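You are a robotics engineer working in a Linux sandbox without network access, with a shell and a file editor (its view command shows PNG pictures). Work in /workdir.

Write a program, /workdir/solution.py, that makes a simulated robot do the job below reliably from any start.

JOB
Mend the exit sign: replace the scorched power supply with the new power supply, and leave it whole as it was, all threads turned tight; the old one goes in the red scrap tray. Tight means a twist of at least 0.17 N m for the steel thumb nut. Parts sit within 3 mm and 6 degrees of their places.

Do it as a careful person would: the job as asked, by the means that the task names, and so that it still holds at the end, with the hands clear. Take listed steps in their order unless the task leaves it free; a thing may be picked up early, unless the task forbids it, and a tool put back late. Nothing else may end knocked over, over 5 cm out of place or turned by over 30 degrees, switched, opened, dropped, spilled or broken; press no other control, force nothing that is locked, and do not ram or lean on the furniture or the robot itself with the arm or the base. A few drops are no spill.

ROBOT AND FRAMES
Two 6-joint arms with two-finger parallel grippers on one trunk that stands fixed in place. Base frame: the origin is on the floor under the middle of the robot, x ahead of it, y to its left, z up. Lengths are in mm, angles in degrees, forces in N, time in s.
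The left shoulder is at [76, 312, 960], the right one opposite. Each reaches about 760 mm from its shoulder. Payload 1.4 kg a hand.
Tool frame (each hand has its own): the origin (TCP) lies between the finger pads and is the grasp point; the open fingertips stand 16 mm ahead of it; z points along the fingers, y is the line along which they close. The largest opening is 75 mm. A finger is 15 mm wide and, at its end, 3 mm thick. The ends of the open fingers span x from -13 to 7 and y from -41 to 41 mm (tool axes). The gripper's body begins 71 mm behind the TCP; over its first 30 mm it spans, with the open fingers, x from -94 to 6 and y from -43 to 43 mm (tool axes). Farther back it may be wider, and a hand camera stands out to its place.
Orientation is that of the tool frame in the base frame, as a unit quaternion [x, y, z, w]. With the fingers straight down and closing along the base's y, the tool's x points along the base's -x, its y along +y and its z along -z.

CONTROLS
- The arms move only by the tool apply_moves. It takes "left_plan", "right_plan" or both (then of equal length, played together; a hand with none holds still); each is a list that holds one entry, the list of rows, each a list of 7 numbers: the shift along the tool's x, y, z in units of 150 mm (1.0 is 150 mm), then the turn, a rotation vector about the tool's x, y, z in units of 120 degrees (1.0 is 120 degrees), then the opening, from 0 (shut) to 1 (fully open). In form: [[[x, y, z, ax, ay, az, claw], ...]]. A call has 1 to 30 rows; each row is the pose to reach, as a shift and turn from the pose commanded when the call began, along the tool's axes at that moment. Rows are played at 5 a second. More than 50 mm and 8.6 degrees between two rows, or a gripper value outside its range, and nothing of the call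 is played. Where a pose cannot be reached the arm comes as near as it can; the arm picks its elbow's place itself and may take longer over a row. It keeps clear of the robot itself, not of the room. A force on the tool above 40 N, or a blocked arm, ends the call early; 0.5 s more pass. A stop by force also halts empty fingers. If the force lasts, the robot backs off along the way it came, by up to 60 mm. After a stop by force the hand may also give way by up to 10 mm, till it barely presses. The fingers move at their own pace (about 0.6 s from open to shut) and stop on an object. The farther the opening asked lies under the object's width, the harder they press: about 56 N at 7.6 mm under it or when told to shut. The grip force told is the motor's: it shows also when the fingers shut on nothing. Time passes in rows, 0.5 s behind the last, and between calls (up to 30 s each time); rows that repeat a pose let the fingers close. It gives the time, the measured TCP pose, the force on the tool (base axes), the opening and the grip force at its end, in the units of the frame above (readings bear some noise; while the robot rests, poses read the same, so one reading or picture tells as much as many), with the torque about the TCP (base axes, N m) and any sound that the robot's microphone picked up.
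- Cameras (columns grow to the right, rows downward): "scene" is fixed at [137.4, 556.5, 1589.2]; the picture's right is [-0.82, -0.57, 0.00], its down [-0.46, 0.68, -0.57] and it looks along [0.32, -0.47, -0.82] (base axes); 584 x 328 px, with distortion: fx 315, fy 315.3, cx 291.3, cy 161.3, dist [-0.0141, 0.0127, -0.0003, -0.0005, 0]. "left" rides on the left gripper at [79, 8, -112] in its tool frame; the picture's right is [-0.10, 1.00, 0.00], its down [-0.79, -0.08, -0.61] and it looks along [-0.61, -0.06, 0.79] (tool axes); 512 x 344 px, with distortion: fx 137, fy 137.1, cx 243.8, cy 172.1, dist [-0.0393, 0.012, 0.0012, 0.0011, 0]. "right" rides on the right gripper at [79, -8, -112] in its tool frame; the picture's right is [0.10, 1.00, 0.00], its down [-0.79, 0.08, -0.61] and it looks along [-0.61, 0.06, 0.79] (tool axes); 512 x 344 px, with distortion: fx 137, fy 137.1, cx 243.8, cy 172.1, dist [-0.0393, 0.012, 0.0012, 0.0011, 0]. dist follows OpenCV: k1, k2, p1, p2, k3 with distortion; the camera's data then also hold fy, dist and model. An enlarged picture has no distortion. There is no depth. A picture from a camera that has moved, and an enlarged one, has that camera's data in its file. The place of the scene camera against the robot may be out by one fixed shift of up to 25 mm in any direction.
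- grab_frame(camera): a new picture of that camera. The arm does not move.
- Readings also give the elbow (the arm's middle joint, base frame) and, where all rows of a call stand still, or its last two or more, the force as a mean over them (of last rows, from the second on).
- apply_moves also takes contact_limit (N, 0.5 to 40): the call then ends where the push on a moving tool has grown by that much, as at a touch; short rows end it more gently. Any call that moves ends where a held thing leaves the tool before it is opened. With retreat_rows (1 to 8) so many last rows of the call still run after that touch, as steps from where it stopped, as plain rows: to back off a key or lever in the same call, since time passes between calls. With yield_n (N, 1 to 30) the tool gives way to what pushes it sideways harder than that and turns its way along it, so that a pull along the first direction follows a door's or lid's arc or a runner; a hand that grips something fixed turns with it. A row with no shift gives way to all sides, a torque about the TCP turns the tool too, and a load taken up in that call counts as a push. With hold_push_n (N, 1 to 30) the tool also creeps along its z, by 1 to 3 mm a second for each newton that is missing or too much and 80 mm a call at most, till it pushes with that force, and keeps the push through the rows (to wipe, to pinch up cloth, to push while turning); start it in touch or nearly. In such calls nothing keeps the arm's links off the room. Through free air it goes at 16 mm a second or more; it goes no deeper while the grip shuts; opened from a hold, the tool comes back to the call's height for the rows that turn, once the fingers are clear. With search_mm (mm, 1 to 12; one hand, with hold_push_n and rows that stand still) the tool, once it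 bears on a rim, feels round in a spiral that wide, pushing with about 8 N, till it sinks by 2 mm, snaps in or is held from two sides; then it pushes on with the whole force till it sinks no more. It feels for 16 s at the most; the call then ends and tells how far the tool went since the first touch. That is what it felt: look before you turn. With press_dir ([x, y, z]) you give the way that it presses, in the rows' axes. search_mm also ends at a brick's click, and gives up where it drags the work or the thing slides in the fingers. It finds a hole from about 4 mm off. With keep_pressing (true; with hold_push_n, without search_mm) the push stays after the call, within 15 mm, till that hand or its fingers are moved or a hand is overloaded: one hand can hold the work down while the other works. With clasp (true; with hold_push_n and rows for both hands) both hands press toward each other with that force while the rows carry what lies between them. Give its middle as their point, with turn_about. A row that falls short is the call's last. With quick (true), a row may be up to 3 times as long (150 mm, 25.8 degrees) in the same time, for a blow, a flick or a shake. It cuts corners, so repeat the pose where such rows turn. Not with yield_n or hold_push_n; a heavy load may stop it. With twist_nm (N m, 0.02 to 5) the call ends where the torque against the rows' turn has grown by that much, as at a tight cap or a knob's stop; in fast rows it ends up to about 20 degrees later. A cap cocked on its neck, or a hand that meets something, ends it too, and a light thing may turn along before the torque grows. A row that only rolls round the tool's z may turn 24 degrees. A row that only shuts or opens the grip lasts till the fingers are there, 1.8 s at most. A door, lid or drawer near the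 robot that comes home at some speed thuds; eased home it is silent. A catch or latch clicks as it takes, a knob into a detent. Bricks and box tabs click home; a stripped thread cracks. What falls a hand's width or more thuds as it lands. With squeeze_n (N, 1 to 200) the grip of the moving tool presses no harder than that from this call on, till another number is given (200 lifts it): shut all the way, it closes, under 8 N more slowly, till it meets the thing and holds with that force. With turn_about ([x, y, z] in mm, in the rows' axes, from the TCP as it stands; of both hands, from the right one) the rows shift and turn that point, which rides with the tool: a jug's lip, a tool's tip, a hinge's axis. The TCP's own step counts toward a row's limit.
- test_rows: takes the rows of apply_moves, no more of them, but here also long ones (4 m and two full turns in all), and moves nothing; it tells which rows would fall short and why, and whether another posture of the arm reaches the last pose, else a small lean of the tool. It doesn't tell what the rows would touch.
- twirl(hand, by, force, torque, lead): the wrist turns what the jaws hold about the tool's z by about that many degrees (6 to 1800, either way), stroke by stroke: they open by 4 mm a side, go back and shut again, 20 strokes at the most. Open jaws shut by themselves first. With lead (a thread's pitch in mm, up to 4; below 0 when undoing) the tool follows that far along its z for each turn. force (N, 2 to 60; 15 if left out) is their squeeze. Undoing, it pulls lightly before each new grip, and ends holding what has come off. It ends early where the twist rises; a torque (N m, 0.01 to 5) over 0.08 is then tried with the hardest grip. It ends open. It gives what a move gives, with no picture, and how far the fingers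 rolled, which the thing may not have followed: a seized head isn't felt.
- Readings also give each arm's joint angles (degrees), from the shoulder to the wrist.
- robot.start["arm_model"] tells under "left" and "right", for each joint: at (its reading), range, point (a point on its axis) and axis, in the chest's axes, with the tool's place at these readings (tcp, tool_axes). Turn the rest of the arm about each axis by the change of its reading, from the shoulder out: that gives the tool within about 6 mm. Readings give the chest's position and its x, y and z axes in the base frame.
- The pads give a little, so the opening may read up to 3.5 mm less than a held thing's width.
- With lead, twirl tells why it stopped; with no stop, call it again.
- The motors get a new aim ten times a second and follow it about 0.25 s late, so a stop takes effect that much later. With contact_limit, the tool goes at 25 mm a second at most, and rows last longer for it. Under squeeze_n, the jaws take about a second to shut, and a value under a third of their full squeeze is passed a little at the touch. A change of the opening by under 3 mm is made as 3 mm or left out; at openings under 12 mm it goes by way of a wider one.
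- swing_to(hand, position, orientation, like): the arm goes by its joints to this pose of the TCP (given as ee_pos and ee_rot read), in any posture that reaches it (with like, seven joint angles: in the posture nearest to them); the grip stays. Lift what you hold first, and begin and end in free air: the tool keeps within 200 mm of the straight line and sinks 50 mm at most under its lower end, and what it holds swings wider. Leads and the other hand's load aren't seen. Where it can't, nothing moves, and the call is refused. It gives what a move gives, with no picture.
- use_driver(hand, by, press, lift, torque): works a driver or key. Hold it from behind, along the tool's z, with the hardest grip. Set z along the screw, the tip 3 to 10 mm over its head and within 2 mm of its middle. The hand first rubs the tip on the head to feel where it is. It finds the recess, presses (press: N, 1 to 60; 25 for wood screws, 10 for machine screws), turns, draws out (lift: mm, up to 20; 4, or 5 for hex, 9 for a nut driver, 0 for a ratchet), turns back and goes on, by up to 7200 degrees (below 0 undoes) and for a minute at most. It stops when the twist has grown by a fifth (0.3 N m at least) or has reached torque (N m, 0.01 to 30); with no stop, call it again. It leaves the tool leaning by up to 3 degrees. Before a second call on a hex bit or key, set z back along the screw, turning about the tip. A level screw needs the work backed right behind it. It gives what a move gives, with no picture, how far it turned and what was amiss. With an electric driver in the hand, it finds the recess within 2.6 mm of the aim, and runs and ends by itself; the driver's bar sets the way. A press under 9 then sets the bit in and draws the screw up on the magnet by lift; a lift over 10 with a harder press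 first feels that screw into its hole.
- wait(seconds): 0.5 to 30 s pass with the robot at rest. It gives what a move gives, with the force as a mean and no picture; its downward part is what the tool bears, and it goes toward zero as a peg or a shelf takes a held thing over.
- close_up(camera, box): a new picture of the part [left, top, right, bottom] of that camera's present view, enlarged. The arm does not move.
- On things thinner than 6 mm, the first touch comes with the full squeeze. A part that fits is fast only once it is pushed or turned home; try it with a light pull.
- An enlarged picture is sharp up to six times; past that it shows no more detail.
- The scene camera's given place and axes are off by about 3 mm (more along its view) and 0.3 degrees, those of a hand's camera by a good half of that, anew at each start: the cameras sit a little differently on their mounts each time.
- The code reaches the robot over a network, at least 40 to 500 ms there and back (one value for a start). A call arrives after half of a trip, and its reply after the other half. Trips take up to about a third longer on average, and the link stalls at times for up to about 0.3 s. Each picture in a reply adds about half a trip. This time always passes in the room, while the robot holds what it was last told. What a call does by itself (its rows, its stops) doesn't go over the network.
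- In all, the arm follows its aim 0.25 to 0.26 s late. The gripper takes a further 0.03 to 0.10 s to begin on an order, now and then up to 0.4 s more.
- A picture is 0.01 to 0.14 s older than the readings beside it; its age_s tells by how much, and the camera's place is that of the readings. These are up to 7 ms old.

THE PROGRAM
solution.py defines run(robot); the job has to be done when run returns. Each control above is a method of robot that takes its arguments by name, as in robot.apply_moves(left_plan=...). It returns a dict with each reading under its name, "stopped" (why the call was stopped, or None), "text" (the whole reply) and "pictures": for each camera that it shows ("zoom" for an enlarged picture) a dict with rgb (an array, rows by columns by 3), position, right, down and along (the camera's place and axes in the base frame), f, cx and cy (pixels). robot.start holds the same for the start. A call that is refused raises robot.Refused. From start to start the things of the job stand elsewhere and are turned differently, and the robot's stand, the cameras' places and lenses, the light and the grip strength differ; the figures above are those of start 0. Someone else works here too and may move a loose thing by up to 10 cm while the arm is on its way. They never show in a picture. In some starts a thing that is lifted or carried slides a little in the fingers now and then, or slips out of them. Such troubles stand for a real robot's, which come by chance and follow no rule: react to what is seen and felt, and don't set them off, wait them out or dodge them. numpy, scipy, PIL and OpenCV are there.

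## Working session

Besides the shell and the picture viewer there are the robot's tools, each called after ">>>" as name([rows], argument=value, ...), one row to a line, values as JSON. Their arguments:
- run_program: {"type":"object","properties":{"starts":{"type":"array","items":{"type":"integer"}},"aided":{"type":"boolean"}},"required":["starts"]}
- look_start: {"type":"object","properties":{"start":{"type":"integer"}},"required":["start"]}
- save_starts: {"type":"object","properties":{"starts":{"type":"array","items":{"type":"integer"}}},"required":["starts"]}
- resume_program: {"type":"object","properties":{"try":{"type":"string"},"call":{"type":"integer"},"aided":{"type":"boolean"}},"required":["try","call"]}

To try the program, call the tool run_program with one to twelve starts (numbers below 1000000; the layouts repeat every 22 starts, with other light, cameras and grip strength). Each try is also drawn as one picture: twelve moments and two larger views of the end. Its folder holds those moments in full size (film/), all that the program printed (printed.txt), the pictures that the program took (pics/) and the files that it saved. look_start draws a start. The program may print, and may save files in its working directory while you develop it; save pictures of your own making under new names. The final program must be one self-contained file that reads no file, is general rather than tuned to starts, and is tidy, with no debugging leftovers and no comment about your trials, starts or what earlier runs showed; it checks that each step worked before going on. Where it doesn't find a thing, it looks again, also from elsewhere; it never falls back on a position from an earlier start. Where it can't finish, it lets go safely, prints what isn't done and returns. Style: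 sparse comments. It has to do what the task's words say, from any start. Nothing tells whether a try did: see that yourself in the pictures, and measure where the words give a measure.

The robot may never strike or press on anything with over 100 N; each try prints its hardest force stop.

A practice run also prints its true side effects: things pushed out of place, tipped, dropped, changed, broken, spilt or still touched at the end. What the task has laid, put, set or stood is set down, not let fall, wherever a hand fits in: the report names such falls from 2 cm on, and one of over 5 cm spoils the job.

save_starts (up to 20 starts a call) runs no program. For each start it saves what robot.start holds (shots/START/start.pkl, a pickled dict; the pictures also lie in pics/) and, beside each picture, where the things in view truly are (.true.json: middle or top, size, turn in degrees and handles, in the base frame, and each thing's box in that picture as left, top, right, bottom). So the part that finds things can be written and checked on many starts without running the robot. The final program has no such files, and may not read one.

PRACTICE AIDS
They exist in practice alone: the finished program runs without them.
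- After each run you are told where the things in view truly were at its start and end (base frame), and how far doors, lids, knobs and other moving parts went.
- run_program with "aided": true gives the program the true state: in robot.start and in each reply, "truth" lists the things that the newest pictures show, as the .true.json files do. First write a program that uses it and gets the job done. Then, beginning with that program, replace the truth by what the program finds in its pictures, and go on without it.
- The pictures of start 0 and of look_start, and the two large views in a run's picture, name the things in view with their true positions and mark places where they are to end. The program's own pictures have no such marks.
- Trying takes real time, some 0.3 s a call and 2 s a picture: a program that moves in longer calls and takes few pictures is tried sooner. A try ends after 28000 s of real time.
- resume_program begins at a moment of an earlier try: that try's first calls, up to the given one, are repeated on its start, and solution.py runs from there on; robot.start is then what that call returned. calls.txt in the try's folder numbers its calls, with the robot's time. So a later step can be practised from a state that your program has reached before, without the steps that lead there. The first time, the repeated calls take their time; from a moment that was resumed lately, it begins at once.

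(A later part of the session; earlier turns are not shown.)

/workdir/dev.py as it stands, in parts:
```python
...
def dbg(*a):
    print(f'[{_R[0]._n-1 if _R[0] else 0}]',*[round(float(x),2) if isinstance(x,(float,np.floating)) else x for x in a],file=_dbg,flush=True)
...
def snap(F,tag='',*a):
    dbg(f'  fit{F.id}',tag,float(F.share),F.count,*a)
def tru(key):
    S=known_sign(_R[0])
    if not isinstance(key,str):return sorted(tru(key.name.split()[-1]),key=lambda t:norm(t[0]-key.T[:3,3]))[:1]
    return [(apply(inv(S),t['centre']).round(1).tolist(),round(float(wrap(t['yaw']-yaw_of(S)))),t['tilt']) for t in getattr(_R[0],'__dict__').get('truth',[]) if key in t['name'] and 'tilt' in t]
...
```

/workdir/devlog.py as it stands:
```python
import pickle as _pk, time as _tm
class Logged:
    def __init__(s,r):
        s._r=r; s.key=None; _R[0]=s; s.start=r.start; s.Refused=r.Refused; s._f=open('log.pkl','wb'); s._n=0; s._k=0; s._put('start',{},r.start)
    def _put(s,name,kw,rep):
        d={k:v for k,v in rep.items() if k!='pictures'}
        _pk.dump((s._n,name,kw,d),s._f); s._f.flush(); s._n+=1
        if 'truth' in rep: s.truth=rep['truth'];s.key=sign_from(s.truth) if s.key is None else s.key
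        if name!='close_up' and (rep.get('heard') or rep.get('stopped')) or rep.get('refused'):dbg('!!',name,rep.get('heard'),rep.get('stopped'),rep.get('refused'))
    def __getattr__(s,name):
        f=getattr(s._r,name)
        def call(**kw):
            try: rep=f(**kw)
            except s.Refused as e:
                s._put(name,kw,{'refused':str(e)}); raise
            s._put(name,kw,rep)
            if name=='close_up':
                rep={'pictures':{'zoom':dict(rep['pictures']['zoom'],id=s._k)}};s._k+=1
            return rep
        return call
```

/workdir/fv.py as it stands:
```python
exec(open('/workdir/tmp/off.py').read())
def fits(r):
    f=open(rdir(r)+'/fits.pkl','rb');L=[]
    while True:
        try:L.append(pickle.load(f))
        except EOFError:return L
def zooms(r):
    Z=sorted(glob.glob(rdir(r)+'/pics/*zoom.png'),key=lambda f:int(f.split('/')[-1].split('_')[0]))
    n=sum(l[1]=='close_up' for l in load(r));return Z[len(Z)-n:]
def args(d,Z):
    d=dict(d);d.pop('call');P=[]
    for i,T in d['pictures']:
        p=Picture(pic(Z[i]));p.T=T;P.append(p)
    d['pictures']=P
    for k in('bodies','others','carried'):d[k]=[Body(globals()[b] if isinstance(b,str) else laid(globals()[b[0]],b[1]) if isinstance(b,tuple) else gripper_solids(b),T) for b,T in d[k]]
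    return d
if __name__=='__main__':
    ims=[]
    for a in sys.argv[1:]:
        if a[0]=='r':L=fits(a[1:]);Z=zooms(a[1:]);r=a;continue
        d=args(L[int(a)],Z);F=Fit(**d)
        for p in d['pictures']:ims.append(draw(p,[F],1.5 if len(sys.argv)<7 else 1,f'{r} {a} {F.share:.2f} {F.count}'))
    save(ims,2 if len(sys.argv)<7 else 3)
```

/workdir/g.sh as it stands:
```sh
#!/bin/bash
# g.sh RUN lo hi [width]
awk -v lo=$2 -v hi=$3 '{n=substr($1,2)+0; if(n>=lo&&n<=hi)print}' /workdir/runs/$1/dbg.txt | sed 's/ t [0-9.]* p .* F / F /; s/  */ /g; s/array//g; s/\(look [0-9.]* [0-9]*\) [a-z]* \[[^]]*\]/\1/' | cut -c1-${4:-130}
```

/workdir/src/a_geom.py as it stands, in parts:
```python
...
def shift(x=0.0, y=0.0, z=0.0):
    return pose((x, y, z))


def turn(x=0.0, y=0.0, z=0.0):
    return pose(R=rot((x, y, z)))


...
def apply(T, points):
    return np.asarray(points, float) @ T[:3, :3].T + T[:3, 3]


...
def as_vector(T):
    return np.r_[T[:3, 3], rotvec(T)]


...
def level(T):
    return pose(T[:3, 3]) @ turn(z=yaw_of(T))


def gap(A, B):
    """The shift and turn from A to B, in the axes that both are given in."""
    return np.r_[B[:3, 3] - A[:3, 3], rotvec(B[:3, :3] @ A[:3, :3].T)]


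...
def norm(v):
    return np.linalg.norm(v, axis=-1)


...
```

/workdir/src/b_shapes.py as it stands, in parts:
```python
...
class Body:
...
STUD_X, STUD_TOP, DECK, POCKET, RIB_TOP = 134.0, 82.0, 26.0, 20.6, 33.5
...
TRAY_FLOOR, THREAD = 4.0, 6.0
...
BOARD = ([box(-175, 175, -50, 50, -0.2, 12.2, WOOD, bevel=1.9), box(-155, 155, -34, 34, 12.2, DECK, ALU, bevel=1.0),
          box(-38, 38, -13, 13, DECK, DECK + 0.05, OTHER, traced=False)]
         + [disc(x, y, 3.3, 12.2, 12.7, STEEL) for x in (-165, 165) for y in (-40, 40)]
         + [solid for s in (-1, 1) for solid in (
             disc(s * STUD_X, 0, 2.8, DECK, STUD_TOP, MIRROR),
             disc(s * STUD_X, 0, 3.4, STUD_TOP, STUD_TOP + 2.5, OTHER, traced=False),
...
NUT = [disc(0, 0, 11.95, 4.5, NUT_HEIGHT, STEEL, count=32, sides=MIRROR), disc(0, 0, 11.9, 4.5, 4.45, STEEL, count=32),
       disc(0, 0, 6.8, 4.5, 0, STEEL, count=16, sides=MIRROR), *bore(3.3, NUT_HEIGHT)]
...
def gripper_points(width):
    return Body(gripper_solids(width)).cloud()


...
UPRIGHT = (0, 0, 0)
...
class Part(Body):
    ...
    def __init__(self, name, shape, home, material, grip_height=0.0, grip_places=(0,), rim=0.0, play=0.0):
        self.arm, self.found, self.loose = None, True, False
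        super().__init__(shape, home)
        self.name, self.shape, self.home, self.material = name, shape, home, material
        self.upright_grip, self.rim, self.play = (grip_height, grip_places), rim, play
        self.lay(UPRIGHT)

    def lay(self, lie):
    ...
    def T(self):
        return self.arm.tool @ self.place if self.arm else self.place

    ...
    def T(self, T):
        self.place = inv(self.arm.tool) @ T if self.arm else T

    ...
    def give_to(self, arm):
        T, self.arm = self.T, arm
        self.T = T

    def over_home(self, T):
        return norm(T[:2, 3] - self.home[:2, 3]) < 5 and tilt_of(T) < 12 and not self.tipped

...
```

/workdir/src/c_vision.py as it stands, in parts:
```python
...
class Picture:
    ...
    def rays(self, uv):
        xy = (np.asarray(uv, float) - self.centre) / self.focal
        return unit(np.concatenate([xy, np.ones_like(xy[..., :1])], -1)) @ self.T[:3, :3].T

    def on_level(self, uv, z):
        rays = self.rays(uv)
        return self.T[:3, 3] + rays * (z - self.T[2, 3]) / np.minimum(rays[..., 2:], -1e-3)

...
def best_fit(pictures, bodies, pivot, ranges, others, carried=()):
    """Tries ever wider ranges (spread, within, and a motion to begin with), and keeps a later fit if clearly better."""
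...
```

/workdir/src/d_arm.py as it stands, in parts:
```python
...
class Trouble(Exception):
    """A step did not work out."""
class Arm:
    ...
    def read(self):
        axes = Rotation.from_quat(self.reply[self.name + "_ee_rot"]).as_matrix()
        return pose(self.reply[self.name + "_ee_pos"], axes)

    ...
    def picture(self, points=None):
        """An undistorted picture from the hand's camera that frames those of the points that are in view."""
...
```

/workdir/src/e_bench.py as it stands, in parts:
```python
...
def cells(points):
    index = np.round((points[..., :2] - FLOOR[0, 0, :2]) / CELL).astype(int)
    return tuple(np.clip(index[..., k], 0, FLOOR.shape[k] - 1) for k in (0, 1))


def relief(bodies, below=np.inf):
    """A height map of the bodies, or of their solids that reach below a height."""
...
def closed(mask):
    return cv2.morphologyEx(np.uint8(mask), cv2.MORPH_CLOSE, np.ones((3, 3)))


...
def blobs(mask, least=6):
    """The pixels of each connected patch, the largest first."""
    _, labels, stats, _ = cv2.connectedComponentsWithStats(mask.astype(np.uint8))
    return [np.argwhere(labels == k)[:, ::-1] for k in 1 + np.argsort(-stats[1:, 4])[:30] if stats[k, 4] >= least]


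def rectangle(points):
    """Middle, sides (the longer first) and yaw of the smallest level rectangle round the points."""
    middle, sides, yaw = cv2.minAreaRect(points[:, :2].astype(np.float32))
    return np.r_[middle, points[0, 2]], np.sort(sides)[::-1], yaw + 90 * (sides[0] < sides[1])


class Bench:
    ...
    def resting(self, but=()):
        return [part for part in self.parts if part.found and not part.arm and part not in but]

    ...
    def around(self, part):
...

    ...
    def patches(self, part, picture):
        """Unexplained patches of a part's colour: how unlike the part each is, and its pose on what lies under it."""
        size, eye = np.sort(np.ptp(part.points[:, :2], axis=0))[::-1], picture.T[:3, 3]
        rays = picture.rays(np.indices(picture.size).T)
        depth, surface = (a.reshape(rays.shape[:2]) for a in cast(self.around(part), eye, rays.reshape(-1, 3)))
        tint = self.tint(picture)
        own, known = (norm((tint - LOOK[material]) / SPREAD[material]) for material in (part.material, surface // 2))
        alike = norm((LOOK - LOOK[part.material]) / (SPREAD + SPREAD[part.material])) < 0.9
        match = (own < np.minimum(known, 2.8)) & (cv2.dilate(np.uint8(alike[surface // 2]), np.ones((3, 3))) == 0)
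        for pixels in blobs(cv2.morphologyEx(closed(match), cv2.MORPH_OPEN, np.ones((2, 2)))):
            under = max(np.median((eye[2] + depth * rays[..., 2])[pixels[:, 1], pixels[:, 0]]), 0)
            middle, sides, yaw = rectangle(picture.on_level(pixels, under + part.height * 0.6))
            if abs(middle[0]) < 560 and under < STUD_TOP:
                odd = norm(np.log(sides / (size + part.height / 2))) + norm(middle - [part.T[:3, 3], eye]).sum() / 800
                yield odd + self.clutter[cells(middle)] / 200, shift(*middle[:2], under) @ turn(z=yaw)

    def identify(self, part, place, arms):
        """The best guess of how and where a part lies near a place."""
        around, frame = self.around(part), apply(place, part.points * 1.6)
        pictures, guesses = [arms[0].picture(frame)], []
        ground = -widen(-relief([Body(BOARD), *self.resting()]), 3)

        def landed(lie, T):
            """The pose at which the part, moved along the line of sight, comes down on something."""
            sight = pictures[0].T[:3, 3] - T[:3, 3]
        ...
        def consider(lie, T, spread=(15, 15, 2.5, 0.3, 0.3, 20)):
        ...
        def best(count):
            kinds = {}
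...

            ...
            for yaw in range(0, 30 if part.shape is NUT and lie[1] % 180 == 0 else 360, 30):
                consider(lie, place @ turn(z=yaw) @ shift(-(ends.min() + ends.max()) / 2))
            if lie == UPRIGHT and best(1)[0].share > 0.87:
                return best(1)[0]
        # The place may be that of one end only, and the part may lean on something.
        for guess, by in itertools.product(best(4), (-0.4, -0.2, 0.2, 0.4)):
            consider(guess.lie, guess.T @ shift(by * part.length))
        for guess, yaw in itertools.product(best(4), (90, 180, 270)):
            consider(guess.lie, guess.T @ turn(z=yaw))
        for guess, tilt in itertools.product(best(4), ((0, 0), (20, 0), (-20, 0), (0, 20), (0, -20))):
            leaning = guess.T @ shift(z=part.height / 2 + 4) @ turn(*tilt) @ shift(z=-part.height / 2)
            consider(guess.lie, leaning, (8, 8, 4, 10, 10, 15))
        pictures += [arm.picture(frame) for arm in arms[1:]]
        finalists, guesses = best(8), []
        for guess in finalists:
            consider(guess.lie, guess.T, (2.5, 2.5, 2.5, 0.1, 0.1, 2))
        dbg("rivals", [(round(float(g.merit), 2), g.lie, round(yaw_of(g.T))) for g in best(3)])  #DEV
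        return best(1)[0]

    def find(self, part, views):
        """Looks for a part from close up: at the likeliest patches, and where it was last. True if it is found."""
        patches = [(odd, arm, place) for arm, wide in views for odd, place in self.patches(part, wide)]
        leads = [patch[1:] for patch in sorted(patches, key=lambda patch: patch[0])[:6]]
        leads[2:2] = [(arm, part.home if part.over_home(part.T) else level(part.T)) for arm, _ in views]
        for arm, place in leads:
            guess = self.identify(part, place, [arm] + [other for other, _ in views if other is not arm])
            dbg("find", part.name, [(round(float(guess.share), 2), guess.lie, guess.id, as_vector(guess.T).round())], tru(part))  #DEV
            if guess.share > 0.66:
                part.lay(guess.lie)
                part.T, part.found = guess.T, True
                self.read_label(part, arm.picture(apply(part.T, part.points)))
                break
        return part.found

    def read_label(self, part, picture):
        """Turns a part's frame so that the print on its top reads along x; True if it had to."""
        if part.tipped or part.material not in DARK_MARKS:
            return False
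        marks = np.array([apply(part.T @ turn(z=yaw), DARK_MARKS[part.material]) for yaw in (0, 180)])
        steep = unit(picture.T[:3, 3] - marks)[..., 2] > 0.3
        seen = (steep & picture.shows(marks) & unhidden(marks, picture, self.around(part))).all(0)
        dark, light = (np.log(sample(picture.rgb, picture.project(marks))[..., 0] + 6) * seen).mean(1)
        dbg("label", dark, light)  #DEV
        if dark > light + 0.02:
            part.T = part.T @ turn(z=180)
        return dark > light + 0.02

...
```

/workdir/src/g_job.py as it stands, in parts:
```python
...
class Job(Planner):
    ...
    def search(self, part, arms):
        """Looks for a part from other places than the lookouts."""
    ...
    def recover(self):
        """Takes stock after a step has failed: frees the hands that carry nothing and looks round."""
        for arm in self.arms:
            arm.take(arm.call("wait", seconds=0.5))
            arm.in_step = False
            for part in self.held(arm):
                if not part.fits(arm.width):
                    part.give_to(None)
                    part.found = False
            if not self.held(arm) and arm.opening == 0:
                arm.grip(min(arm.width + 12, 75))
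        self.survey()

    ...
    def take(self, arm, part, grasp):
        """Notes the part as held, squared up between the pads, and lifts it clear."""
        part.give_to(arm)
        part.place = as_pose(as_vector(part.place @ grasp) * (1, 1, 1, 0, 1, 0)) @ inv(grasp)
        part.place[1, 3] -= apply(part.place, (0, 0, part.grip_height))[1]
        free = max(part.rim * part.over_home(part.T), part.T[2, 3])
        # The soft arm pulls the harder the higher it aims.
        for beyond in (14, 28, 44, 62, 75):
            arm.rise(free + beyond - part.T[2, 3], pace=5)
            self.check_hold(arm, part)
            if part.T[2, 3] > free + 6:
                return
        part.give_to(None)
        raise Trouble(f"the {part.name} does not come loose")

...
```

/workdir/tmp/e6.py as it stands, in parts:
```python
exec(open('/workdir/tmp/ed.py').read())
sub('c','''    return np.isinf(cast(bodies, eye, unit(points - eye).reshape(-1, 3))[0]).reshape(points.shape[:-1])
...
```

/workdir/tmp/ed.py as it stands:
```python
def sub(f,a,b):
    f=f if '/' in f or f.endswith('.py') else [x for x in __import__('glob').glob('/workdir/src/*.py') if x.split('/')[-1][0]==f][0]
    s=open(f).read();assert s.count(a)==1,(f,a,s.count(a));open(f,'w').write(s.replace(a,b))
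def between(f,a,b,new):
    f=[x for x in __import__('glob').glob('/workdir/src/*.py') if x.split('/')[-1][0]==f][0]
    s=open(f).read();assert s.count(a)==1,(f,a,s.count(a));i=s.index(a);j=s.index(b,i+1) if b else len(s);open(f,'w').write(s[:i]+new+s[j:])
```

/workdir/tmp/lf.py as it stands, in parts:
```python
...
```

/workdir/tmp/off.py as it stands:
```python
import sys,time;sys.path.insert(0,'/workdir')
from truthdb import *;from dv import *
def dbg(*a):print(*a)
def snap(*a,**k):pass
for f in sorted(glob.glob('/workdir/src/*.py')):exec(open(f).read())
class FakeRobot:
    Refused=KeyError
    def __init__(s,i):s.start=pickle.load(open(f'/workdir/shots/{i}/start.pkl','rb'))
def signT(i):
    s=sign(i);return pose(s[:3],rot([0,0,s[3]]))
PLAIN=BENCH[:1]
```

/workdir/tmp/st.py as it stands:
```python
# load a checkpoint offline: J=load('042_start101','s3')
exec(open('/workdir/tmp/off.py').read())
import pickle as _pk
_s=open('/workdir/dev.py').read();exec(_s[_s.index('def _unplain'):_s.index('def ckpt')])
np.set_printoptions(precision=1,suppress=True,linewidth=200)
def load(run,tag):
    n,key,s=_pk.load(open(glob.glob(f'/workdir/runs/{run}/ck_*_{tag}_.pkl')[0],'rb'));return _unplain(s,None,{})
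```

```bash
cd /workdir; ./g.sh 051_start125 106 142 125 | grep -v "look\|label\|CKPT\|route\|arrived" | head -50
```

```text
[106] stroke 22.2 -0.04 6.0 [ 1.43 0.44 -0.09 0.4 -0.29 -0.16] []
[108] !! apply_moves None stopped in row 5 (right hand): the held thing left the tool; the commanded pose is now the measured
[108] TROUBLE stopped in row 5 (right hand): the held thing left the tool; the commanded pose is now the measured one
[119] rivals [(0.71, (0, 90, 0), 14), (0.71, (0, 90, 0), -8), (0.7, (0, 90, 0), -165)]
[119] find right thumb nut [(0.62, (0, 90, 0), 141, ([214., 75., -0., -0., -0., 14.]))] []
[121] rivals [(0.77, (0, 90, 0), -164), (0.76, (0, 90, 0), 89), (0.71, (0, 90, 0), -130)]
[121] find right thumb nut [(0.33, (0, 90, 0), 235, ([-104., -21., 66., 0., 0., -164.]))] []
[123] rivals [(1.14, (0, 0, 0), -178), (1.13, (0, 0, 0), -89), (1.12, (0, 0, 0), 91)]
[123] find right thumb nut [(0.86, (0, 0, 0), 319, ([ 141., 6., 67., 0., 0., -178.]))] []
[124] plan right thumb nut 3.07 22 [('right', ([-3., 2., 20.]), 20, ([ 144., -150.]), 150, 30)]
[126] fit328 right thumb nut 0.3 17 [ 2.9 -3.9 -0.03 -0.01 -0. -0. ]
[127] fit330 right thumb nut 0.33 22 [ 3.44 -3.7 -0.05 -0. 0. 0. ]
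[127] TROUBLE the right thumb nut is not where it was
[137] rivals [(0.77, (0, 90, 0), -131), (0.74, (0, 90, 0), 108), (0.69, (0, 42, 0), 134)]
[137] find right thumb nut [(0.0, (0, 90, 0), 418, ([-108., -24., 66., -0., -0., -131.]))] []
[139] rivals [(0.71, (0, 90, 0), -8), (0.7, (0, 90, 0), -164), (0.63, (0, 90, 0), 172)]
[139] find right thumb nut [(0.73, (0, 90, 0), 500, ([210., 74., 0., -0., 0., -8.]))] []
[140] DONE take off the right thumb nut cpu 62.26 time 500.1
[140] plan right end clamp 3.66 22 [('right', ([-4., -0., 39.]), 25, ([ 168., -174.]), 165, 75)]
[142] fit515 right end clamp 0.87 78 [-0.07 0.09 -0.43 -0. -0.26 -0.56]
```

```bash
cd /workdir && ./g.sh 051_start125 247 450 135 | grep  "find\|TROU\|plan\|rivals" | sed 's/right thumb nut/nut/; s/\[(.right.,//' | head -44
```

```text
[258] plan nut 23.01 22  ([ 9., -1., 22.]), 39, ([155., -87.]), 15, 111)]
[261] TROUBLE the nut is not where it was
[271] rivals [(0.83, (0, 42, 0), 130), (0.82, (0, 42, 0), 126), (0.8, (0, 90, 0), 11)]
[271] find nut [(0.62, (0, 42, 0), 740, ([219., 85., 0., 0., -0., 130.]))] []
[273] rivals [(0.95, (0, 42, 0), 92), (0.87, (0, 42, 0), 69), (0.79, (0, 42, 0), 82)]
[273] find nut [(0.53, (0, 42, 0), 828, ([261., -85., 28., 0., -0., 92.]))] []
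[275] rivals [(0.82, (0, 42, 0), -45), (0.78, (0, 90, 0), 16), (0.77, (0, 90, 0), 50)]
[275] find nut [(0.67, (0, 42, 0), 918, ([225., 79., 0., 0., 0., -45.]))] []
[276] plan nut 14.1 22  ([10., -0., 23.]), 30, ([152., -90.]), 0, 90)]
[279] TROUBLE the nut is not where it was
[289] rivals [(0.78, (0, 42, 0), -48), (0.75, (0, 42, 0), 150), (0.75, (0, 42, 0), 152)]
[289] find nut [(0.57, (0, 42, 0), 1014, ([224., 79., -0., 0., 0., -48.]))] []
[291] rivals [(0.78, (0, 42, 0), 127), (0.74, (0, 90, 0), 167), (0.69, (0, 90, 0), -171)]
[291] find nut [(0.0, (0, 42, 0), 1110, ([-525., 174., -0., 0., 0., 127.]))] []
[293] rivals [(0.8, (0, 90, 0), 13), (0.8, (0, 90, 0), 9), (0.78, (0, 90, 0), 48)]
[293] find nut [(0.57, (0, 90, 0), 1202, ([215., 82., -0., -0., 0., 13.]))] []
[295] rivals [(0.83, (0, 42, 0), -45), (0.56, (0, 42, 0), 45), (0.49, (0, 0, 0), -45)]
[295] find nut [(0.0, (0, 42, 0), 1292, ([225., 79., 0., 0., 0., -45.]))] []
[297] rivals [(0.81, (0, 42, 0), 104), (0.79, (0, 90, 0), 69), (0.76, (0, 90, 0), 159)]
[297] find nut [(0.35, (0, 42, 0), 1386, ([265., -87., 28., 0., -0., 104.]))] []
[299] rivals [(0.79, (0, 90, 0), -128), (0.66, (0, 90, 0), 53), (0.61, (0, 90, 0), 71)]
[299] find nut [(0.5, (0, 90, 0), 1464, ([ 237., -159., 8., -1., 1., -128.]))] []
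[301] rivals [(0.77, (0, 42, 0), 57), (0.7, (0, 42, 0), 87), (0.7, (0, 42, 0), 92)]
[301] find nut [(0.41, (0, 42, 0), 1556, ([-18., 142., -0., -0., -0., 57.]))] []
[303] rivals [(0.32, (0, 42, 0), -164), (0.26, (0, 42, 0), 17), (0.22, (0, 42, 0), -73)]
[303] find nut [(0.0, (0, 42, 0), 1646, ([ -13., 134., 1., -31., -6., -161.]))] []
[308] rivals [(1.05, (0, 42, 0), 78), (1.03, (0, 90, 0), -140), (1.0, (0, 90, 0), 117)]
[308] find nut [(0.65, (0, 42, 0), 1735, ([231., 109., -0., -0., 0., 78.]))] []
[309] rivals [(0.87, (0, 90, 0), 41), (0.82, (0, 90, 0), -140), (0.57, (0, 90, 0), 30)]
[309] find nut [(0.43, (0, 90, 0), 1818, ([-512., 76., -0., -0., 0., 41.]))] []
[310] rivals [(1.06, (0, 90, 0), -57), (1.02, (0, 90, 0), 89), (0.97, (0, 90, 0), 94)]
[310] find nut [(0.7, (0, 90, 0), 1901, ([217., 88., 0., 0., 0., -57.]))] []
[311] plan nut 29.86 22  ([ 9., -0., 22.]), 38, ([155., -87.]), 15, 105)]
[315] TROUBLE the nut is not where it was
[325] rivals [(0.85, (0, 42, 0), -46), (0.82, (0, 90, 0), 12), (0.81, (0, 90, 0), 48)]
[325] find nut [(0.7, (0, 42, 0), 1990, ([225., 79., 0., 1., 0., -46.]))] []
[326] plan nut 30.58 22  ([ 8., -0., 24.]), 20, ([152., -88.]), 15, 105)]
[329] TROUBLE the nut is not where it was
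[339] rivals [(0.8, (0, 42, 0), -48), (0.74, (0, 42, 0), 133), (0.71, (0, 180, 0), 67)]
[339] find nut [(0.63, (0, 42, 0), 2088, ([225., 79., 0., 0., 0., -48.]))] []
[341] rivals [(1.1, (0, 42, 0), 75), (0.99, (0, 42, 0), 92), (0.7, (0, 90, 0), 69)]
[341] find nut [(0.6, (0, 42, 0), 2182, ([255., -81., 28., -0., 0., 75.]))] []
[343] rivals [(0.83, (0, 42, 0), -47), (0.79, (0, 90, 0), 49), (0.76, (0, 90, 0), 5)]
[343] find nut [(0.66, (0, 42, 0), 2268, ([225., 79., -0., 0., 0., -47.]))] []
```

```bash
cd /workdir && python3 fv.py r51_125 319 328 500 656 918 1901 828 1908 515; ./g.sh 051_start125 392 450 135 | grep  "find\|TROU\|plan\|reach\|fit.*nut\|down\|!!" | sed 's/right thumb nut/nut/; s/\[(.right.,//' | tail -16
```

```text
[424] find nut [(0.47, (0, 42, 0), 4142, ([-387., -64., 0., 1., 1., -145.]))] []
[425] find nut [(0.27, (0, 42, 0), 4224, ([-380., -25., 0., 0., -0., 53.]))] []
[426] find nut [(0.45, (0, 42, 0), 4306, ([-475., -21., 1., 1., 30., 164.]))] []
[431] find nut [(0.49, (0, 42, 0), 4390, ([-103., -22., 68., -0., 0., 127.]))] []
[432] find nut [(0.65, (0, 42, 0), 4471, ([152., 113., 0., -0., -0., 169.]))] []
[433] find nut [(0.0, (0, 0, 0), 4553, ([225., 79., 0., 0., 0., -45.]))] []
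[434] find nut [(0.0, (0, 42, 0), 4635, ([538., 137., 0., -0., 0., 67.]))] []
[435] find nut [(0.67, (0, 42, 0), 4717, ([ 233., -163., 17., 15., 16., 86.]))] []
[436] plan nut 37.7 8  ([-11., -0., 22.]), 38, ([120., -90.]), 135, 45), ('left', ([ 8., -0., 24.]), 20, ([ 151.,
[438] fit4726 nut 0.37 18 [-2.62 2.11 0.09 0.67 0.19 -0.76]
[439] fit4729 nut 0.54 44 [-2.18 6.98 -7.04 11.55 -5.74 -0.19]
[441] fit4732 nut 0.6 37 [-2.65 -0.67 1.73 0.53 -0.22 -0.99]
[441] reach nut [-2.95 -0.33 4.76]
[443] fit4734 nut 0.51 31 [-0.31 -1.54 0.67 -0.05 0.75 -0.73]
[443] reach nut [ 0.88 -1.91 -1.34]
[444] TROUBLE the nut is not between the fingers
```

View /workdir/tmp/m1.png

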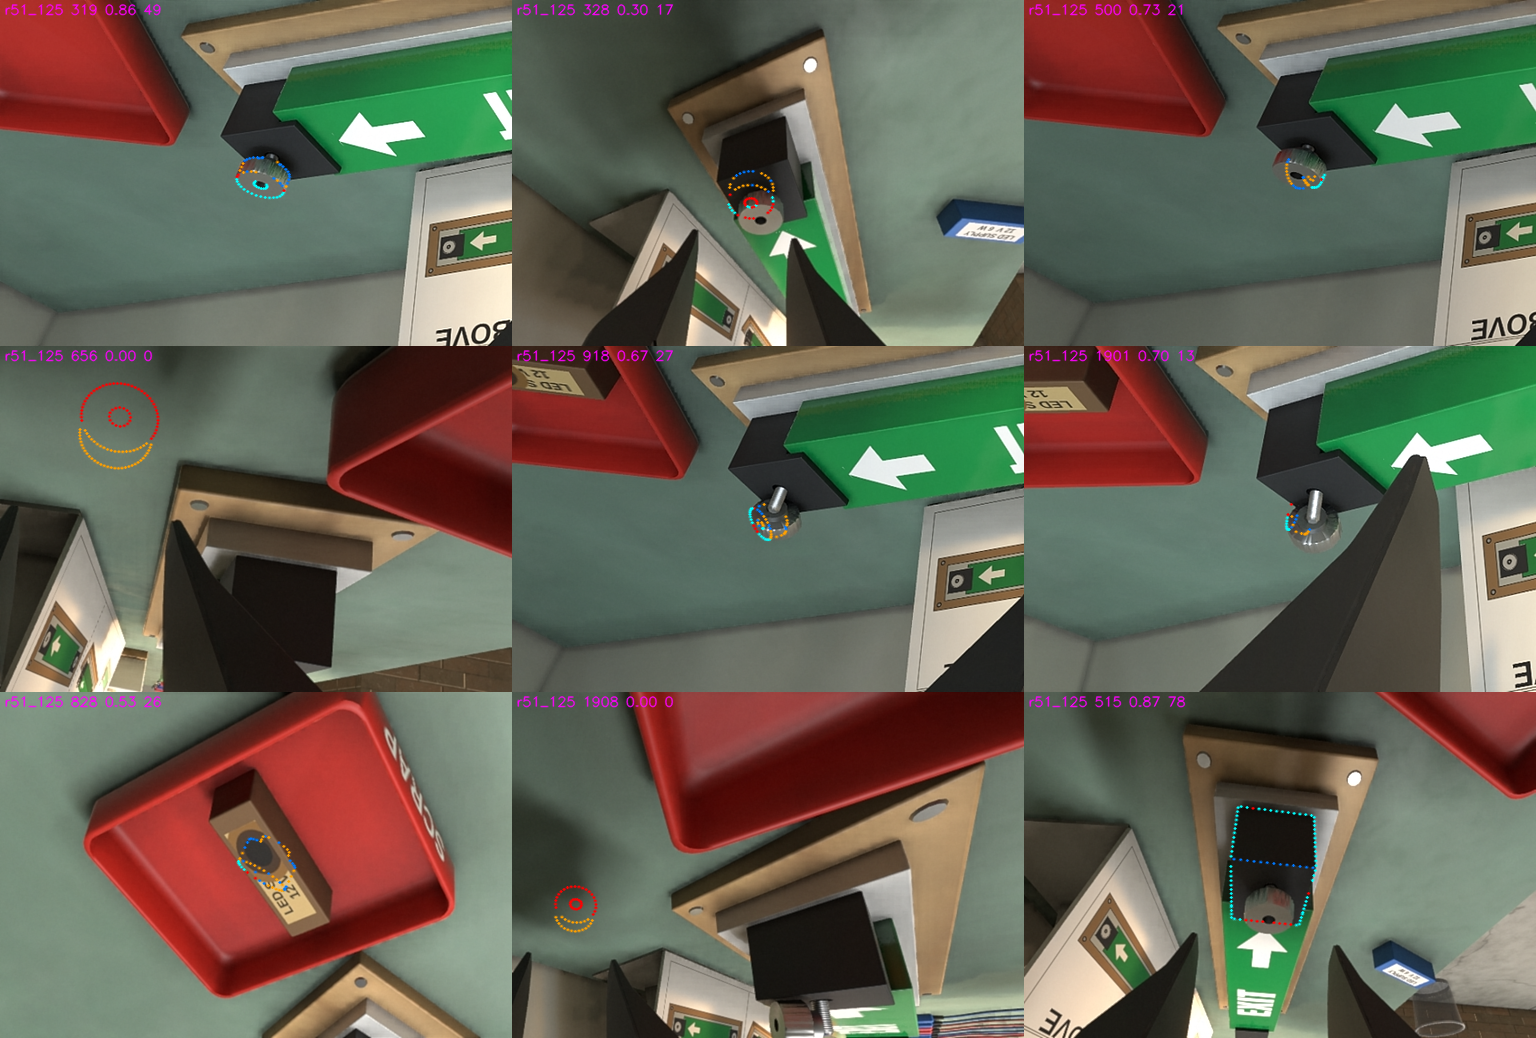

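```bash
cd /workdir && cat tmp/idn.py | cut -c1-220; grep -n "def snap" -A14 dev.py devlog.py | cut -c1-240; sed -n '109,140p;252,275p' runs/051_start125/calls.txt | awk '{printf "%s %s; ",$1,substr($4,1,5)}'; ls runs/051_start125/ck*
```

```text
"""replay identify: python3 tmp/idn.py RUN ckpt part firstfit secondfit"""
exec(open('/workdir/fv.py').read().split("if __name__")[0]);ld=load
exec(open('/workdir/tmp/st.py').read().split('\n',2)[2]);lj=load;load=ld
r,ck,name,a,b=sys.argv[1:6];L=fits(r);Z=zooms(r);J=lj(rdir(r).split('/')[-1],ck);p=next(p for p in J.parts if name in p.name);p.found=False
D=[args(L[int(k)],Z) for k in(a,b)]
class A:
    def __init__(s,d):s.picture=lambda f:d['pictures'][0]
J.around=lambda p:D[0]['others'];t=time.time()
g=J.identify(p,D[0]['pivot'],[A(d) for d in D]);print(g[:3],as_vector(g.T),time.time()-t)
dev.py:24:def snap(F,tag='',*a):
dev.py-25-    dbg(f'  fit{F.id}',tag,float(F.share),F.count,*a)
dev.py-26-def tru(key):
dev.py-27-    S=known_sign(_R[0])
dev.py-28-    if not isinstance(key,str):return sorted(tru(key.name.split()[-1]),key=lambda t:norm(t[0]-key.T[:3,3]))[:1]
dev.py-29-    return [(apply(inv(S),t['centre']).round(1).tolist(),round(float(wrap(t['yaw']-yaw_of(S)))),t['tilt']) for t in getattr(_R[0],'__dict__').get('truth',[]) if key in t['name'] and 'tilt' in t]
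dev.py-30-def _plain(o,memo):
dev.py-31-    if isinstance(o,Logged):return ('@robot',)
dev.py-32-    if isinstance(o,list):
dev.py-33-        for k in('HOOD','CLAMP','NUT','SUPPLY','SCORCHED','TRAY'):
dev.py-34-            if o is globals().get(k):return ('@g',k)
dev.py-35-        return [_plain(x,memo) for x in o]
dev.py-36-    if isinstance(o,tuple):return ('@t',[_plain(x,memo) for x in o])
dev.py-37-    if isinstance(o,dict):return {k:_plain(v,memo) for k,v in o.items() if k not in('pictures','truth')}
dev.py-38-    if hasattr(o,'__dict__') and type(o).__name__ in globals():
109 wait; 110 wait; 111 apply; 112 swing; 113 apply; 114 close; 115 close; 116 close; 117 close; 118 close; 119 close; 120 close; 121 close; 122 close; 123 close; 124 close; 125 apply; 126 close; 127 close; 128 wait; 129 wait; 130 swing; 131 apply; 132 close; 133 close; 134 close; 135 close; 136 close; 137 close; 138 close; 139 close; 140 close; 252 close; 253 apply; 254 apply; 255 close; 256 apply; 257 apply; 258 close; 259 apply; 260 close; 261 close; 262 wait; 263 wait; 264 swing; 265 apply; 266 close; 267 close; 268 close; 269 close; 270 close; 271 close; 272 close; 273 close; 274 close; 275 close; runs/051_start125/ck_140_s3_.pkl
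runs/051_start125/ck_151_s4_.pkl
runs/051_start125/ck_164_s5_.pkl
runs/051_start125/ck_175_s6_.pkl
runs/051_start125/ck_188_s7_.pkl
runs/051_start125/ck_205_s8_.pkl
runs/051_start125/ck_20_s1_.pkl
runs/051_start125/ck_219_s9_.pkl
runs/051_start125/ck_243_s10_.pkl
runs/051_start125/ck_258_s11_.pkl
runs/051_start125/ck_63_s2_.pkl
```

```bash
cd /workdir && python3 - <<'E'
exec(open('tmp/ed.py').read())
between('e','''        for pixels in blobs(cv2.morphologyEx(closed(match)''','''    def identify(''','''        ground = relief([Body(BOARD), *self.resting()])
        for pixels in blobs(cv2.morphologyEx(closed(match), cv2.MORPH_OPEN, np.ones((2, 2)))):
            # It lies on what is seen behind it, or on something higher that the line of sight passes over.
            behind = max(np.median((eye[2] + depth * rays[..., 2])[pixels[:, 1], pixels[:, 0]]), 0)
            for under in (behind, *np.unique(ground[ground > behind + 20])):
                middle, sides, yaw = rectangle(picture.on_level(pixels, under + part.height * 0.6))
                if abs(middle[0]) < 560 and under < STUD_TOP - 1 and under in (behind, ground[cells(middle)]):
                    odd, far = norm(np.log(sides / (size + part.height / 2))), norm(middle - [part.T[:3, 3], eye]).sum()
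                    yield odd + far / 800 + self.clutter[cells(middle)] / 200, shift(*middle[:2], under) @ turn(z=yaw)

''')
between('e','''    def find(self, part, views):''','''    def read_label(''','''    def find_on_stud(self, nut, arms):
        seat = shift(z=THREAD / 2) @ nut.home
        pictures = [arm.picture(apply(seat, nut.points * 1.6)) for arm in arms]
        fit = best_fit(pictures, [Body(NUT, seat)], seat, [((0.7, 0.7, 3, 1, 1, 0.1), 4, shift(z=z)) for z in (3, -3)],
                       self.around(nut))
        snap(fit, "on stud", gap(nut.home, fit.D @ seat))  #DEV
        if fit.share > 0.58 and fit.count > 12:
            nut.T, nut.found = fit.D @ seat, True
        return nut.found

    def find(self, part, views):
        """Looks for a part from close up: at the likeliest patches, and where it was last. True if it is found."""
        arms = [arm for arm, _ in views]
        if part.solids is NUT and self.find_on_stud(part, arms):
            return True
        patches = [(odd, arm, place) for arm, wide in views for odd, place in self.patches(part, wide)]
        leads, guesses = [patch[1:] for patch in sorted(patches, key=lambda patch: patch[0])[:7]], []
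        leads[2:2] = [(arm, part.home if part.over_home(part.T) else level(part.T)) for arm in arms]
        for arm, place in leads:
            guess = self.identify(part, place, [arm] + [other for other in arms if other is not arm])
            dbg("find", part.name, [(round(float(guess.share), 2), guess.lie, guess.id, as_vector(guess.T).round())], tru(part))  #DEV
            share = guess.share - 0.04 * sum(norm(guess.T[:3, 3] - point) < 20 for point in part.missed_at)
            if share > 0.66:
                guesses.append((share + guess.merit, guess, arm))
            if share > 0.8 and guess.merit > 1.1:
                break
        if guesses:
            _, guess, arm = max(guesses, key=lambda entry: entry[0])
            part.lay(guess.lie)
            part.T, part.found = guess.T, True
            self.read_label(part, arm.picture(apply(part.T, part.points)))
        return part.found

''')
sub('b','self.arm, self.found, self.loose = None, True, False','self.arm, self.found, self.loose, self.missed_at = None, True, False, []')
sub('g','''            part.found = False
            raise Trouble(f"the {part.name} is not where it was")''','''            part.found = False
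            part.missed_at.append(part.T[:3, 3])
            raise Trouble(f"the {part.name} is not where it was")''')
sub('g','''        part.give_to(arm)
        part.place = as_pose''','''        part.give_to(arm)
        part.missed_at = []
        part.place = as_pose''')
E
grep -n "^def best_fit" -A16 src/c_vision.py; ./g.sh 051_start141 176 275 135 | grep  "find\|TROU\|plan\|reach\|fit.*hood\|down\|!!" | head -30; python3 fv.py r51_141 176 300 314 r51_124 142 158 r51_131 176
```

```text
191:def best_fit(pictures, bodies, pivot, ranges, others, carried=()):
192-    """Tries ever wider ranges (spread, within, and a motion to begin with), and keeps a later fit if clearly better."""
193-    best = None
194-    for spread, within, *begin in ranges:
195-        D = begin[0] if begin else np.eye(4)
196-        fit = Fit(pictures, [body.moved(D) for body in bodies], pivot, spread, within, others, carried)
197-        fit.D = fit.D @ D
198-        if best is None or fit.share > best.share + 0.07:
199-            best = fit
200-        if best.share > (0.78 if begin else 0.88):
201-            break
202-    return best
[176] plan hood 0.73 22 [('right', ([13., -0., 33.]), 20, ([0., 0.]), 0, 90)]
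[179] fit176 hood 0.28 70 [ 5.86 -15.24 0.06 0.07 0.31 -0.09]
[180] fit178 hood 0.29 67 [ 5.98 -15.23 0.13 0. 0.25 -0.04]
[180] TROUBLE the hood is not where it was
[190] find hood [(0.87, (180, 0, 0), 277, ([ 1., -120., -0., 0., 0., 0.]))] []
[191] plan hood 5.31 22 [('left', ([-49., -0., 31.]), 20, ([ -12., -138.]), 15, -75)]
[194] fit294 hood 1.0 101 [13.27 -0.06 -0.21 -0. -0.18 -0.22]
[196] fit296 hood 1.0 88 [ 0.17 0.17 0.16 -0.03 -0.06 0.06]
[196] reach hood [0.19 1.75 1.24]
[199] fit298 hood 0.99 89 [ 0.03 0.01 0.5 -0.15 -0.08 0.32]
[205] plan hood 6.16 22 [('right', ([18., -1., 33.]), 20, ([ -12., -138.]), -165, 105)]
[209] fit300 hood 0.28 77 [-0.07 0.44 0.23 0.14 -0.58 0.28]
[210] down [-0.19 -1.92 -0.92 -0.37 -0.12 -0.12] F [-0.2, -1.4, 4.2] T [-0.05, 0.13, 0.0] w 55.7 28.2 
[212] fit314 hood 0.36 89 [ 3.49 2.15 0.2 0.05 -0.18 0.05]
[213] fit316 hood 0.38 93 [ 2.39 1.83 0.08 0.04 -0.27 0.03]
[213] TROUBLE the hood is not where it was
[223] find hood [(0.53, (180, 0, 0), 419, ([ -20., -140., 0., -0., 0., 15.]))] []
[225] find hood [(0.89, (180, 0, 0), 529, ([ -10., -138., 0., -0., 0., 14.]))] []
[226] plan hood 8.7 22 [('right', ([49., -0., 31.]), 20, ([ 48., -102.]), 0, 90)]
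[228] fit546 hood 0.73 74 [ 0.62 0.08 -0.25 0. -0.01 0.51]
[230] fit549 hood 0.85 86 [-0.17 -0.13 -0.32 -0.04 -0.01 0.07]
[230] reach hood [-0.77 0.4 0.21]
[233] fit552 hood 0.86 76 [-0.35 -0.28 -0.31 -0.08 -0.14 -0.31]
[240] plan hood 4.29 22 [('left', ([-17., -1., 32.]), 28, ([ 0., -138.]), -165, -75)]
[243] fit556 hood 0.36 82 [-0.16 0.66 0.41 -0.11 0.27 0.07]
[244] down [ 0.36 -0.76 -0.24 -0.09 -0.14 0.08] F [-1.0, 1.6, 3.9] T [0.04, 0.16, 0.0] w 55.7 28.1 
[246] fit570 hood 0.39 95 [-0.2 1.35 0.16 -0.02 0.01 0.29]
[247] fit572 hood 0.41 126 [ 0.98 1.73 0.22 -0.06 0.04 0.32]
[247] TROUBLE the hood is not where it was
[256] find hood [(0.99, (0, 0, 0), 576, ([ 0., -138., 0., -0., -0., 16.]))] []
```

View /workdir/tmp/m1.png

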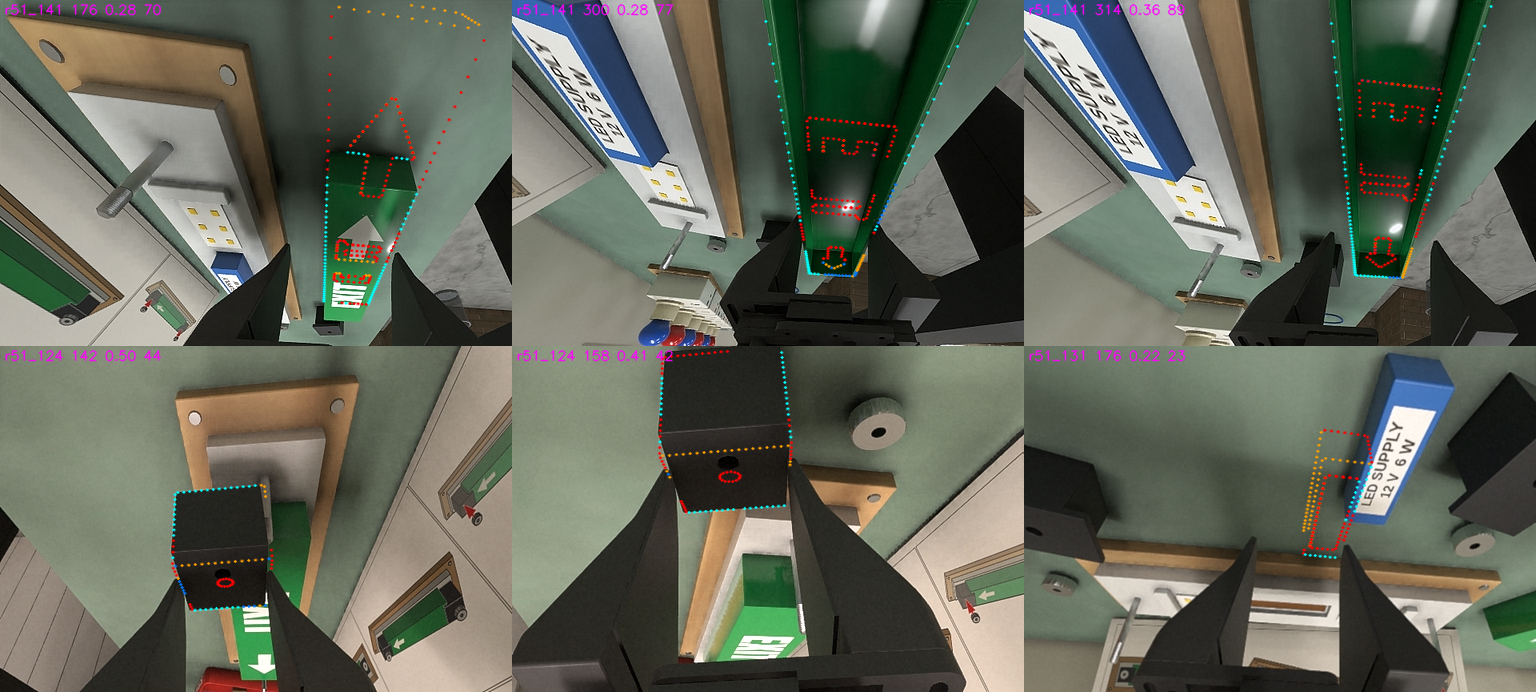

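```bash
cd /workdir && python3 - <<'E'
exec(open('tmp/ed.py').read())
sub('e','''            consider(guess.lie, guess.T @ turn(z=yaw))
''','''            consider(guess.lie, guess.T @ turn(z=yaw))
        for guess, yaw, by in itertools.product(best(2), (0, 180), (-0.14, -0.07, 0, 0.07, 0.14)):
            consider(UPRIGHT, guess.T @ turn(z=yaw) @ shift(by * part.length), (8, 5, 2.5, 0.3, 0.3, 5))
''')
E
./g.sh 051_start141 181 190 100 | grep "fit\|rivals"; python3 tmp/idn.py 51_141 s8 hood 181 278
python3 - <<'E'
import glob,re
for d in sorted(glob.glob('/workdir/runs/04[3789]_*')+glob.glob('/workdir/runs/051_*')):
    L=open(d+'/dbg.txt').read().split('\n');o=[]
    for s in('left','right'):
        a=[L[i-1-k] for i,l in enumerate(L) if f'DONE put in the {s} end clamp' in l for k in range(3) if 'seated' in L[i-1-k]]
        b=[l for l in L if f'final {s} end clamp' in l]
        y=lambda l:round(float(re.search(r'\[([^\]]*)\]',l[6:]).group(1).split()[5]),1)
        if a and b:o.append(f'{y(a[-1])}>{y(b[-1])}')
    print(d[-3:],*o,end=' | ')
E
echo; python3 tmp/lf.py 051_start141 s8 0 460 100 131 4 | awk '$4<26' ; python3 tmp/lf.py 051_start128 s8 0 410 47 141 3 | awk '$4<26'
```

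```text
[185] fit179 look 0.96 413 [ 0.96 0.35 0.01 -0.04 -0.14 -0.32]
[186] fit180 look 0.88 410 [-1.11 0.08 0.04 -0.08 0.06 0.25]
[190] rivals [(1.55, (180, 0, 0), 0), (1.55, (180, 0, 0), -180), (1.47, (0, 0, 0), 0)]
rivals [(1.93, (0, 0, 0), 0), (1.55, (180, 0, 0), 0), (1.55, (180, 0, 0), -180)]
(np.float64(1.9325904397935076), np.float64(1.0), (0, 0, 0)) [  14.1 -119.5    0.2   -0.2   -0.     0.3] 6.506944417953491
101 -0.5>1.0 -0.3>-0.1 | 102 -0.1>-0.3 0.2>2.6 | 103 0.2>0.2 -0.0>0.7 | 104 0.0>0.4 0.2>1.3 | 105 0.2>0.1 -0.8>-0.1 | 106 | 107 0.2>-0.1 -1.6>-1.4 | 108 0.6>1.1 0.2>0.6 | 109 0.5>1.1 -0.2>0.3 | 110 -0.1>-0.6 0.5>2.1 | 111 0.2>-0.0 -0.1>0.9 | 112 -0.1>1.0 0.7>1.3 | 113 0.1>0.3 0.7>1.2 | 114 0.1>0.7 0.3>-0.1 | 115 0.1>0.8 0.3>0.3 | 116 -0.1>1.0 -0.1>0.3 | 117 0.4>0.3 -0.4>0.8 | 118 0.2>0.6 -0.2>-0.1 | 119 0.4>0.8 -0.7>-0.7 | 120 0.1>0.2 0.0>0.7 | 121 0.2>0.5 -0.2>-0.5 | 122 0.3>0.3 0.1>0.1 | 123 -0.5>-0.1 -0.4>-0.2 | 127 0.2>-0.4 -0.1>0.2 | 124 0.1>0.2 0.5>1.3 | 125 | 126 -0.1>0.5 0.2>0.9 | 128 0.5>0.5 0.5>4.1 | 129 0.2>0.1 0.4>2.5 | 130 0.1>1.9 0.1>0.2 | 131 0.3>1.6 0.1>0.0 | 132 0.2>0.8 -0.1>2.1 | 136 0.4>1.2 -0.6>-0.5 | 141 0.4>0.7 0.2>0.4 | 
164 588.5 left 10.0 15 29 [-105.  122.  197.] [-94.  51. -52.] [-154.   56.  111.] -165.0
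171 697.8 left 8.0 29 30 [-167.  112.  125.] [-72.  47. -47.] [-236.   89.   59.] 164.0
173 701.7 left 1.0 7 8 [-157.  112.  100.] [-86.  49. -51.] [-238.   90.   27.] 164.0
175 704.7 left -1.0 0 1 [-158.  111.   95.] [-86.  49. -51.] [-239.   89.   22.] 164.0
176 706.8 left -1.0 0 5 [-158.  113.   98.] [-86.  49. -51.] [-240.   90.   25.] 165.0
177 714.2 left 3.0 0 30 [-165.  118.  123.] [-79.  49. -48.] [-240.   96.   53.] 164.0
```

```bash
cd /workdir && ./g.sh 051_start141 155 165 120 | grep "route\|plan"; ./g.sh 051_start128 160 178 170 | grep "route\|plan\|reach"; grep "stroke.*\(left\|right\)" runs/051_start128/dbg.txt; cat > tmp/sk.py <<'E'
exec(open('/workdir/tmp/st.py').read())
for run in sys.argv[1:]:
  for tag,nx in(('s12','s13'),('s14','s15')):
    J=load(run,nx);lo,hi=[int(glob.glob(f'/workdir/runs/{run}/ck_*_{t}_.pkl')[0].split('ck_')[1].split('_')[0]) for t in(tag,nx)]
    f=open(f'/workdir/runs/{run}/log.pkl','rb');o={0:[],1:[]}
    while True:
        try:n,name,kw,r=pickle.load(f)
        except EOFError:break
        if name=='apply_moves' and lo+6<=n<=hi-4:
            arm=next(a for a in J.arms if a.name+'_plan' in kw);arm.take(r);arm.correction=np.eye(4);op=kw[arm.name+'_plan'][0][-1][6]>0
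            P=apply(arm.tool,gripper_points(36 if op else 23));o[int(op)].append([P[:,2].min()-67,r[arm.name+'_contact_force'][2]])
    print(run[-3:],arm.name,'tip over clamp, Fz: open',np.median(o[1],0),np.min(o[1],0)[0].round(1),'shut',np.median(o[0],0),np.min(o[0],0)[0].round(1))
E
python3 tmp/sk.py 051_start128 051_start129 051_start132 043_start102 051_start136 048_start118
```

```text
[156] plan new supply 4.87 22 [('left', ([-14., -0., 26.]), 25, ([0., 0.]), 0, -90)]
[156] route inf 60.49 [300, 300] 0
[157] route inf 115.47 [300, 300] 0
[163] route inf 107.09 [300, 300] 60
[161] reach scorched supply [-0.15 1.29 0.18]
[163] route inf 71.4 [300, 300] 0
[169] plan new supply 30.9 22 [('left', ([-2., -1., 26.]), 14, ([ 0., -114.]), 90, 0), ('left', ([-3., -0., 26.]), 20, ([0., 0.]), 0, -90)]
[169] route inf 59.31 [300, 300] 0
[170] route inf 107.99 [300, 300] 60
[174] reach new supply [-0.62 -0.09 -0.75]
[176] route -115.78 82.64 [300, 300] 60
[20] stroke -167.47 left 20 [-112   35]
[63] stroke -151.99 right 30 [-42  98]
[267] stroke -152.3 right 30 [-42  98]
[340] stroke -167.47 left 20 [-112   35]
128 right tip over clamp, Fz: open [ 7.1 -0.1] 4.0 shut [4.7 0.2] 1.3
128 left tip over clamp, Fz: open [7.  0.3] 3.3 shut [4.5 0.1] 3.4
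129 right tip over clamp, Fz: open [ 7.2 -0.2] 4.4 shut [5.5 0. ] 3.7
129 left tip over clamp, Fz: open [7.3 0.1] 3.6 shut [5.4 0.6] 4.1
132 right tip over clamp, Fz: open [ 6.7 -0.1] 2.9 shut [ 4.5 -0.1] 2.0
132 left tip over clamp, Fz: open [5.9 0.2] 4.0 shut [4.6 0.2] 3.3
102 right tip over clamp, Fz: open [ 6.3 -0.1] 3.3 shut [3.8 0. ] 2.8
102 left tip over clamp, Fz: open [ 7.  -0.2] 4.5 shut [5.7 0.3] 4.5
136 right tip over clamp, Fz: open [ 6.9 -0.2] 4.6 shut [5.1 0.1] 3.5
136 left tip over clamp, Fz: open [ 5.9 -0.2] 3.4 shut [4.1 0. ] 2.1
118 right tip over clamp, Fz: open [7.7 0. ] 4.9 shut [5.7 0.2] 4.9
118 left tip over clamp, Fz: open [7.8 0. ] 5.3 shut [6.7 0.1] 4.9
```

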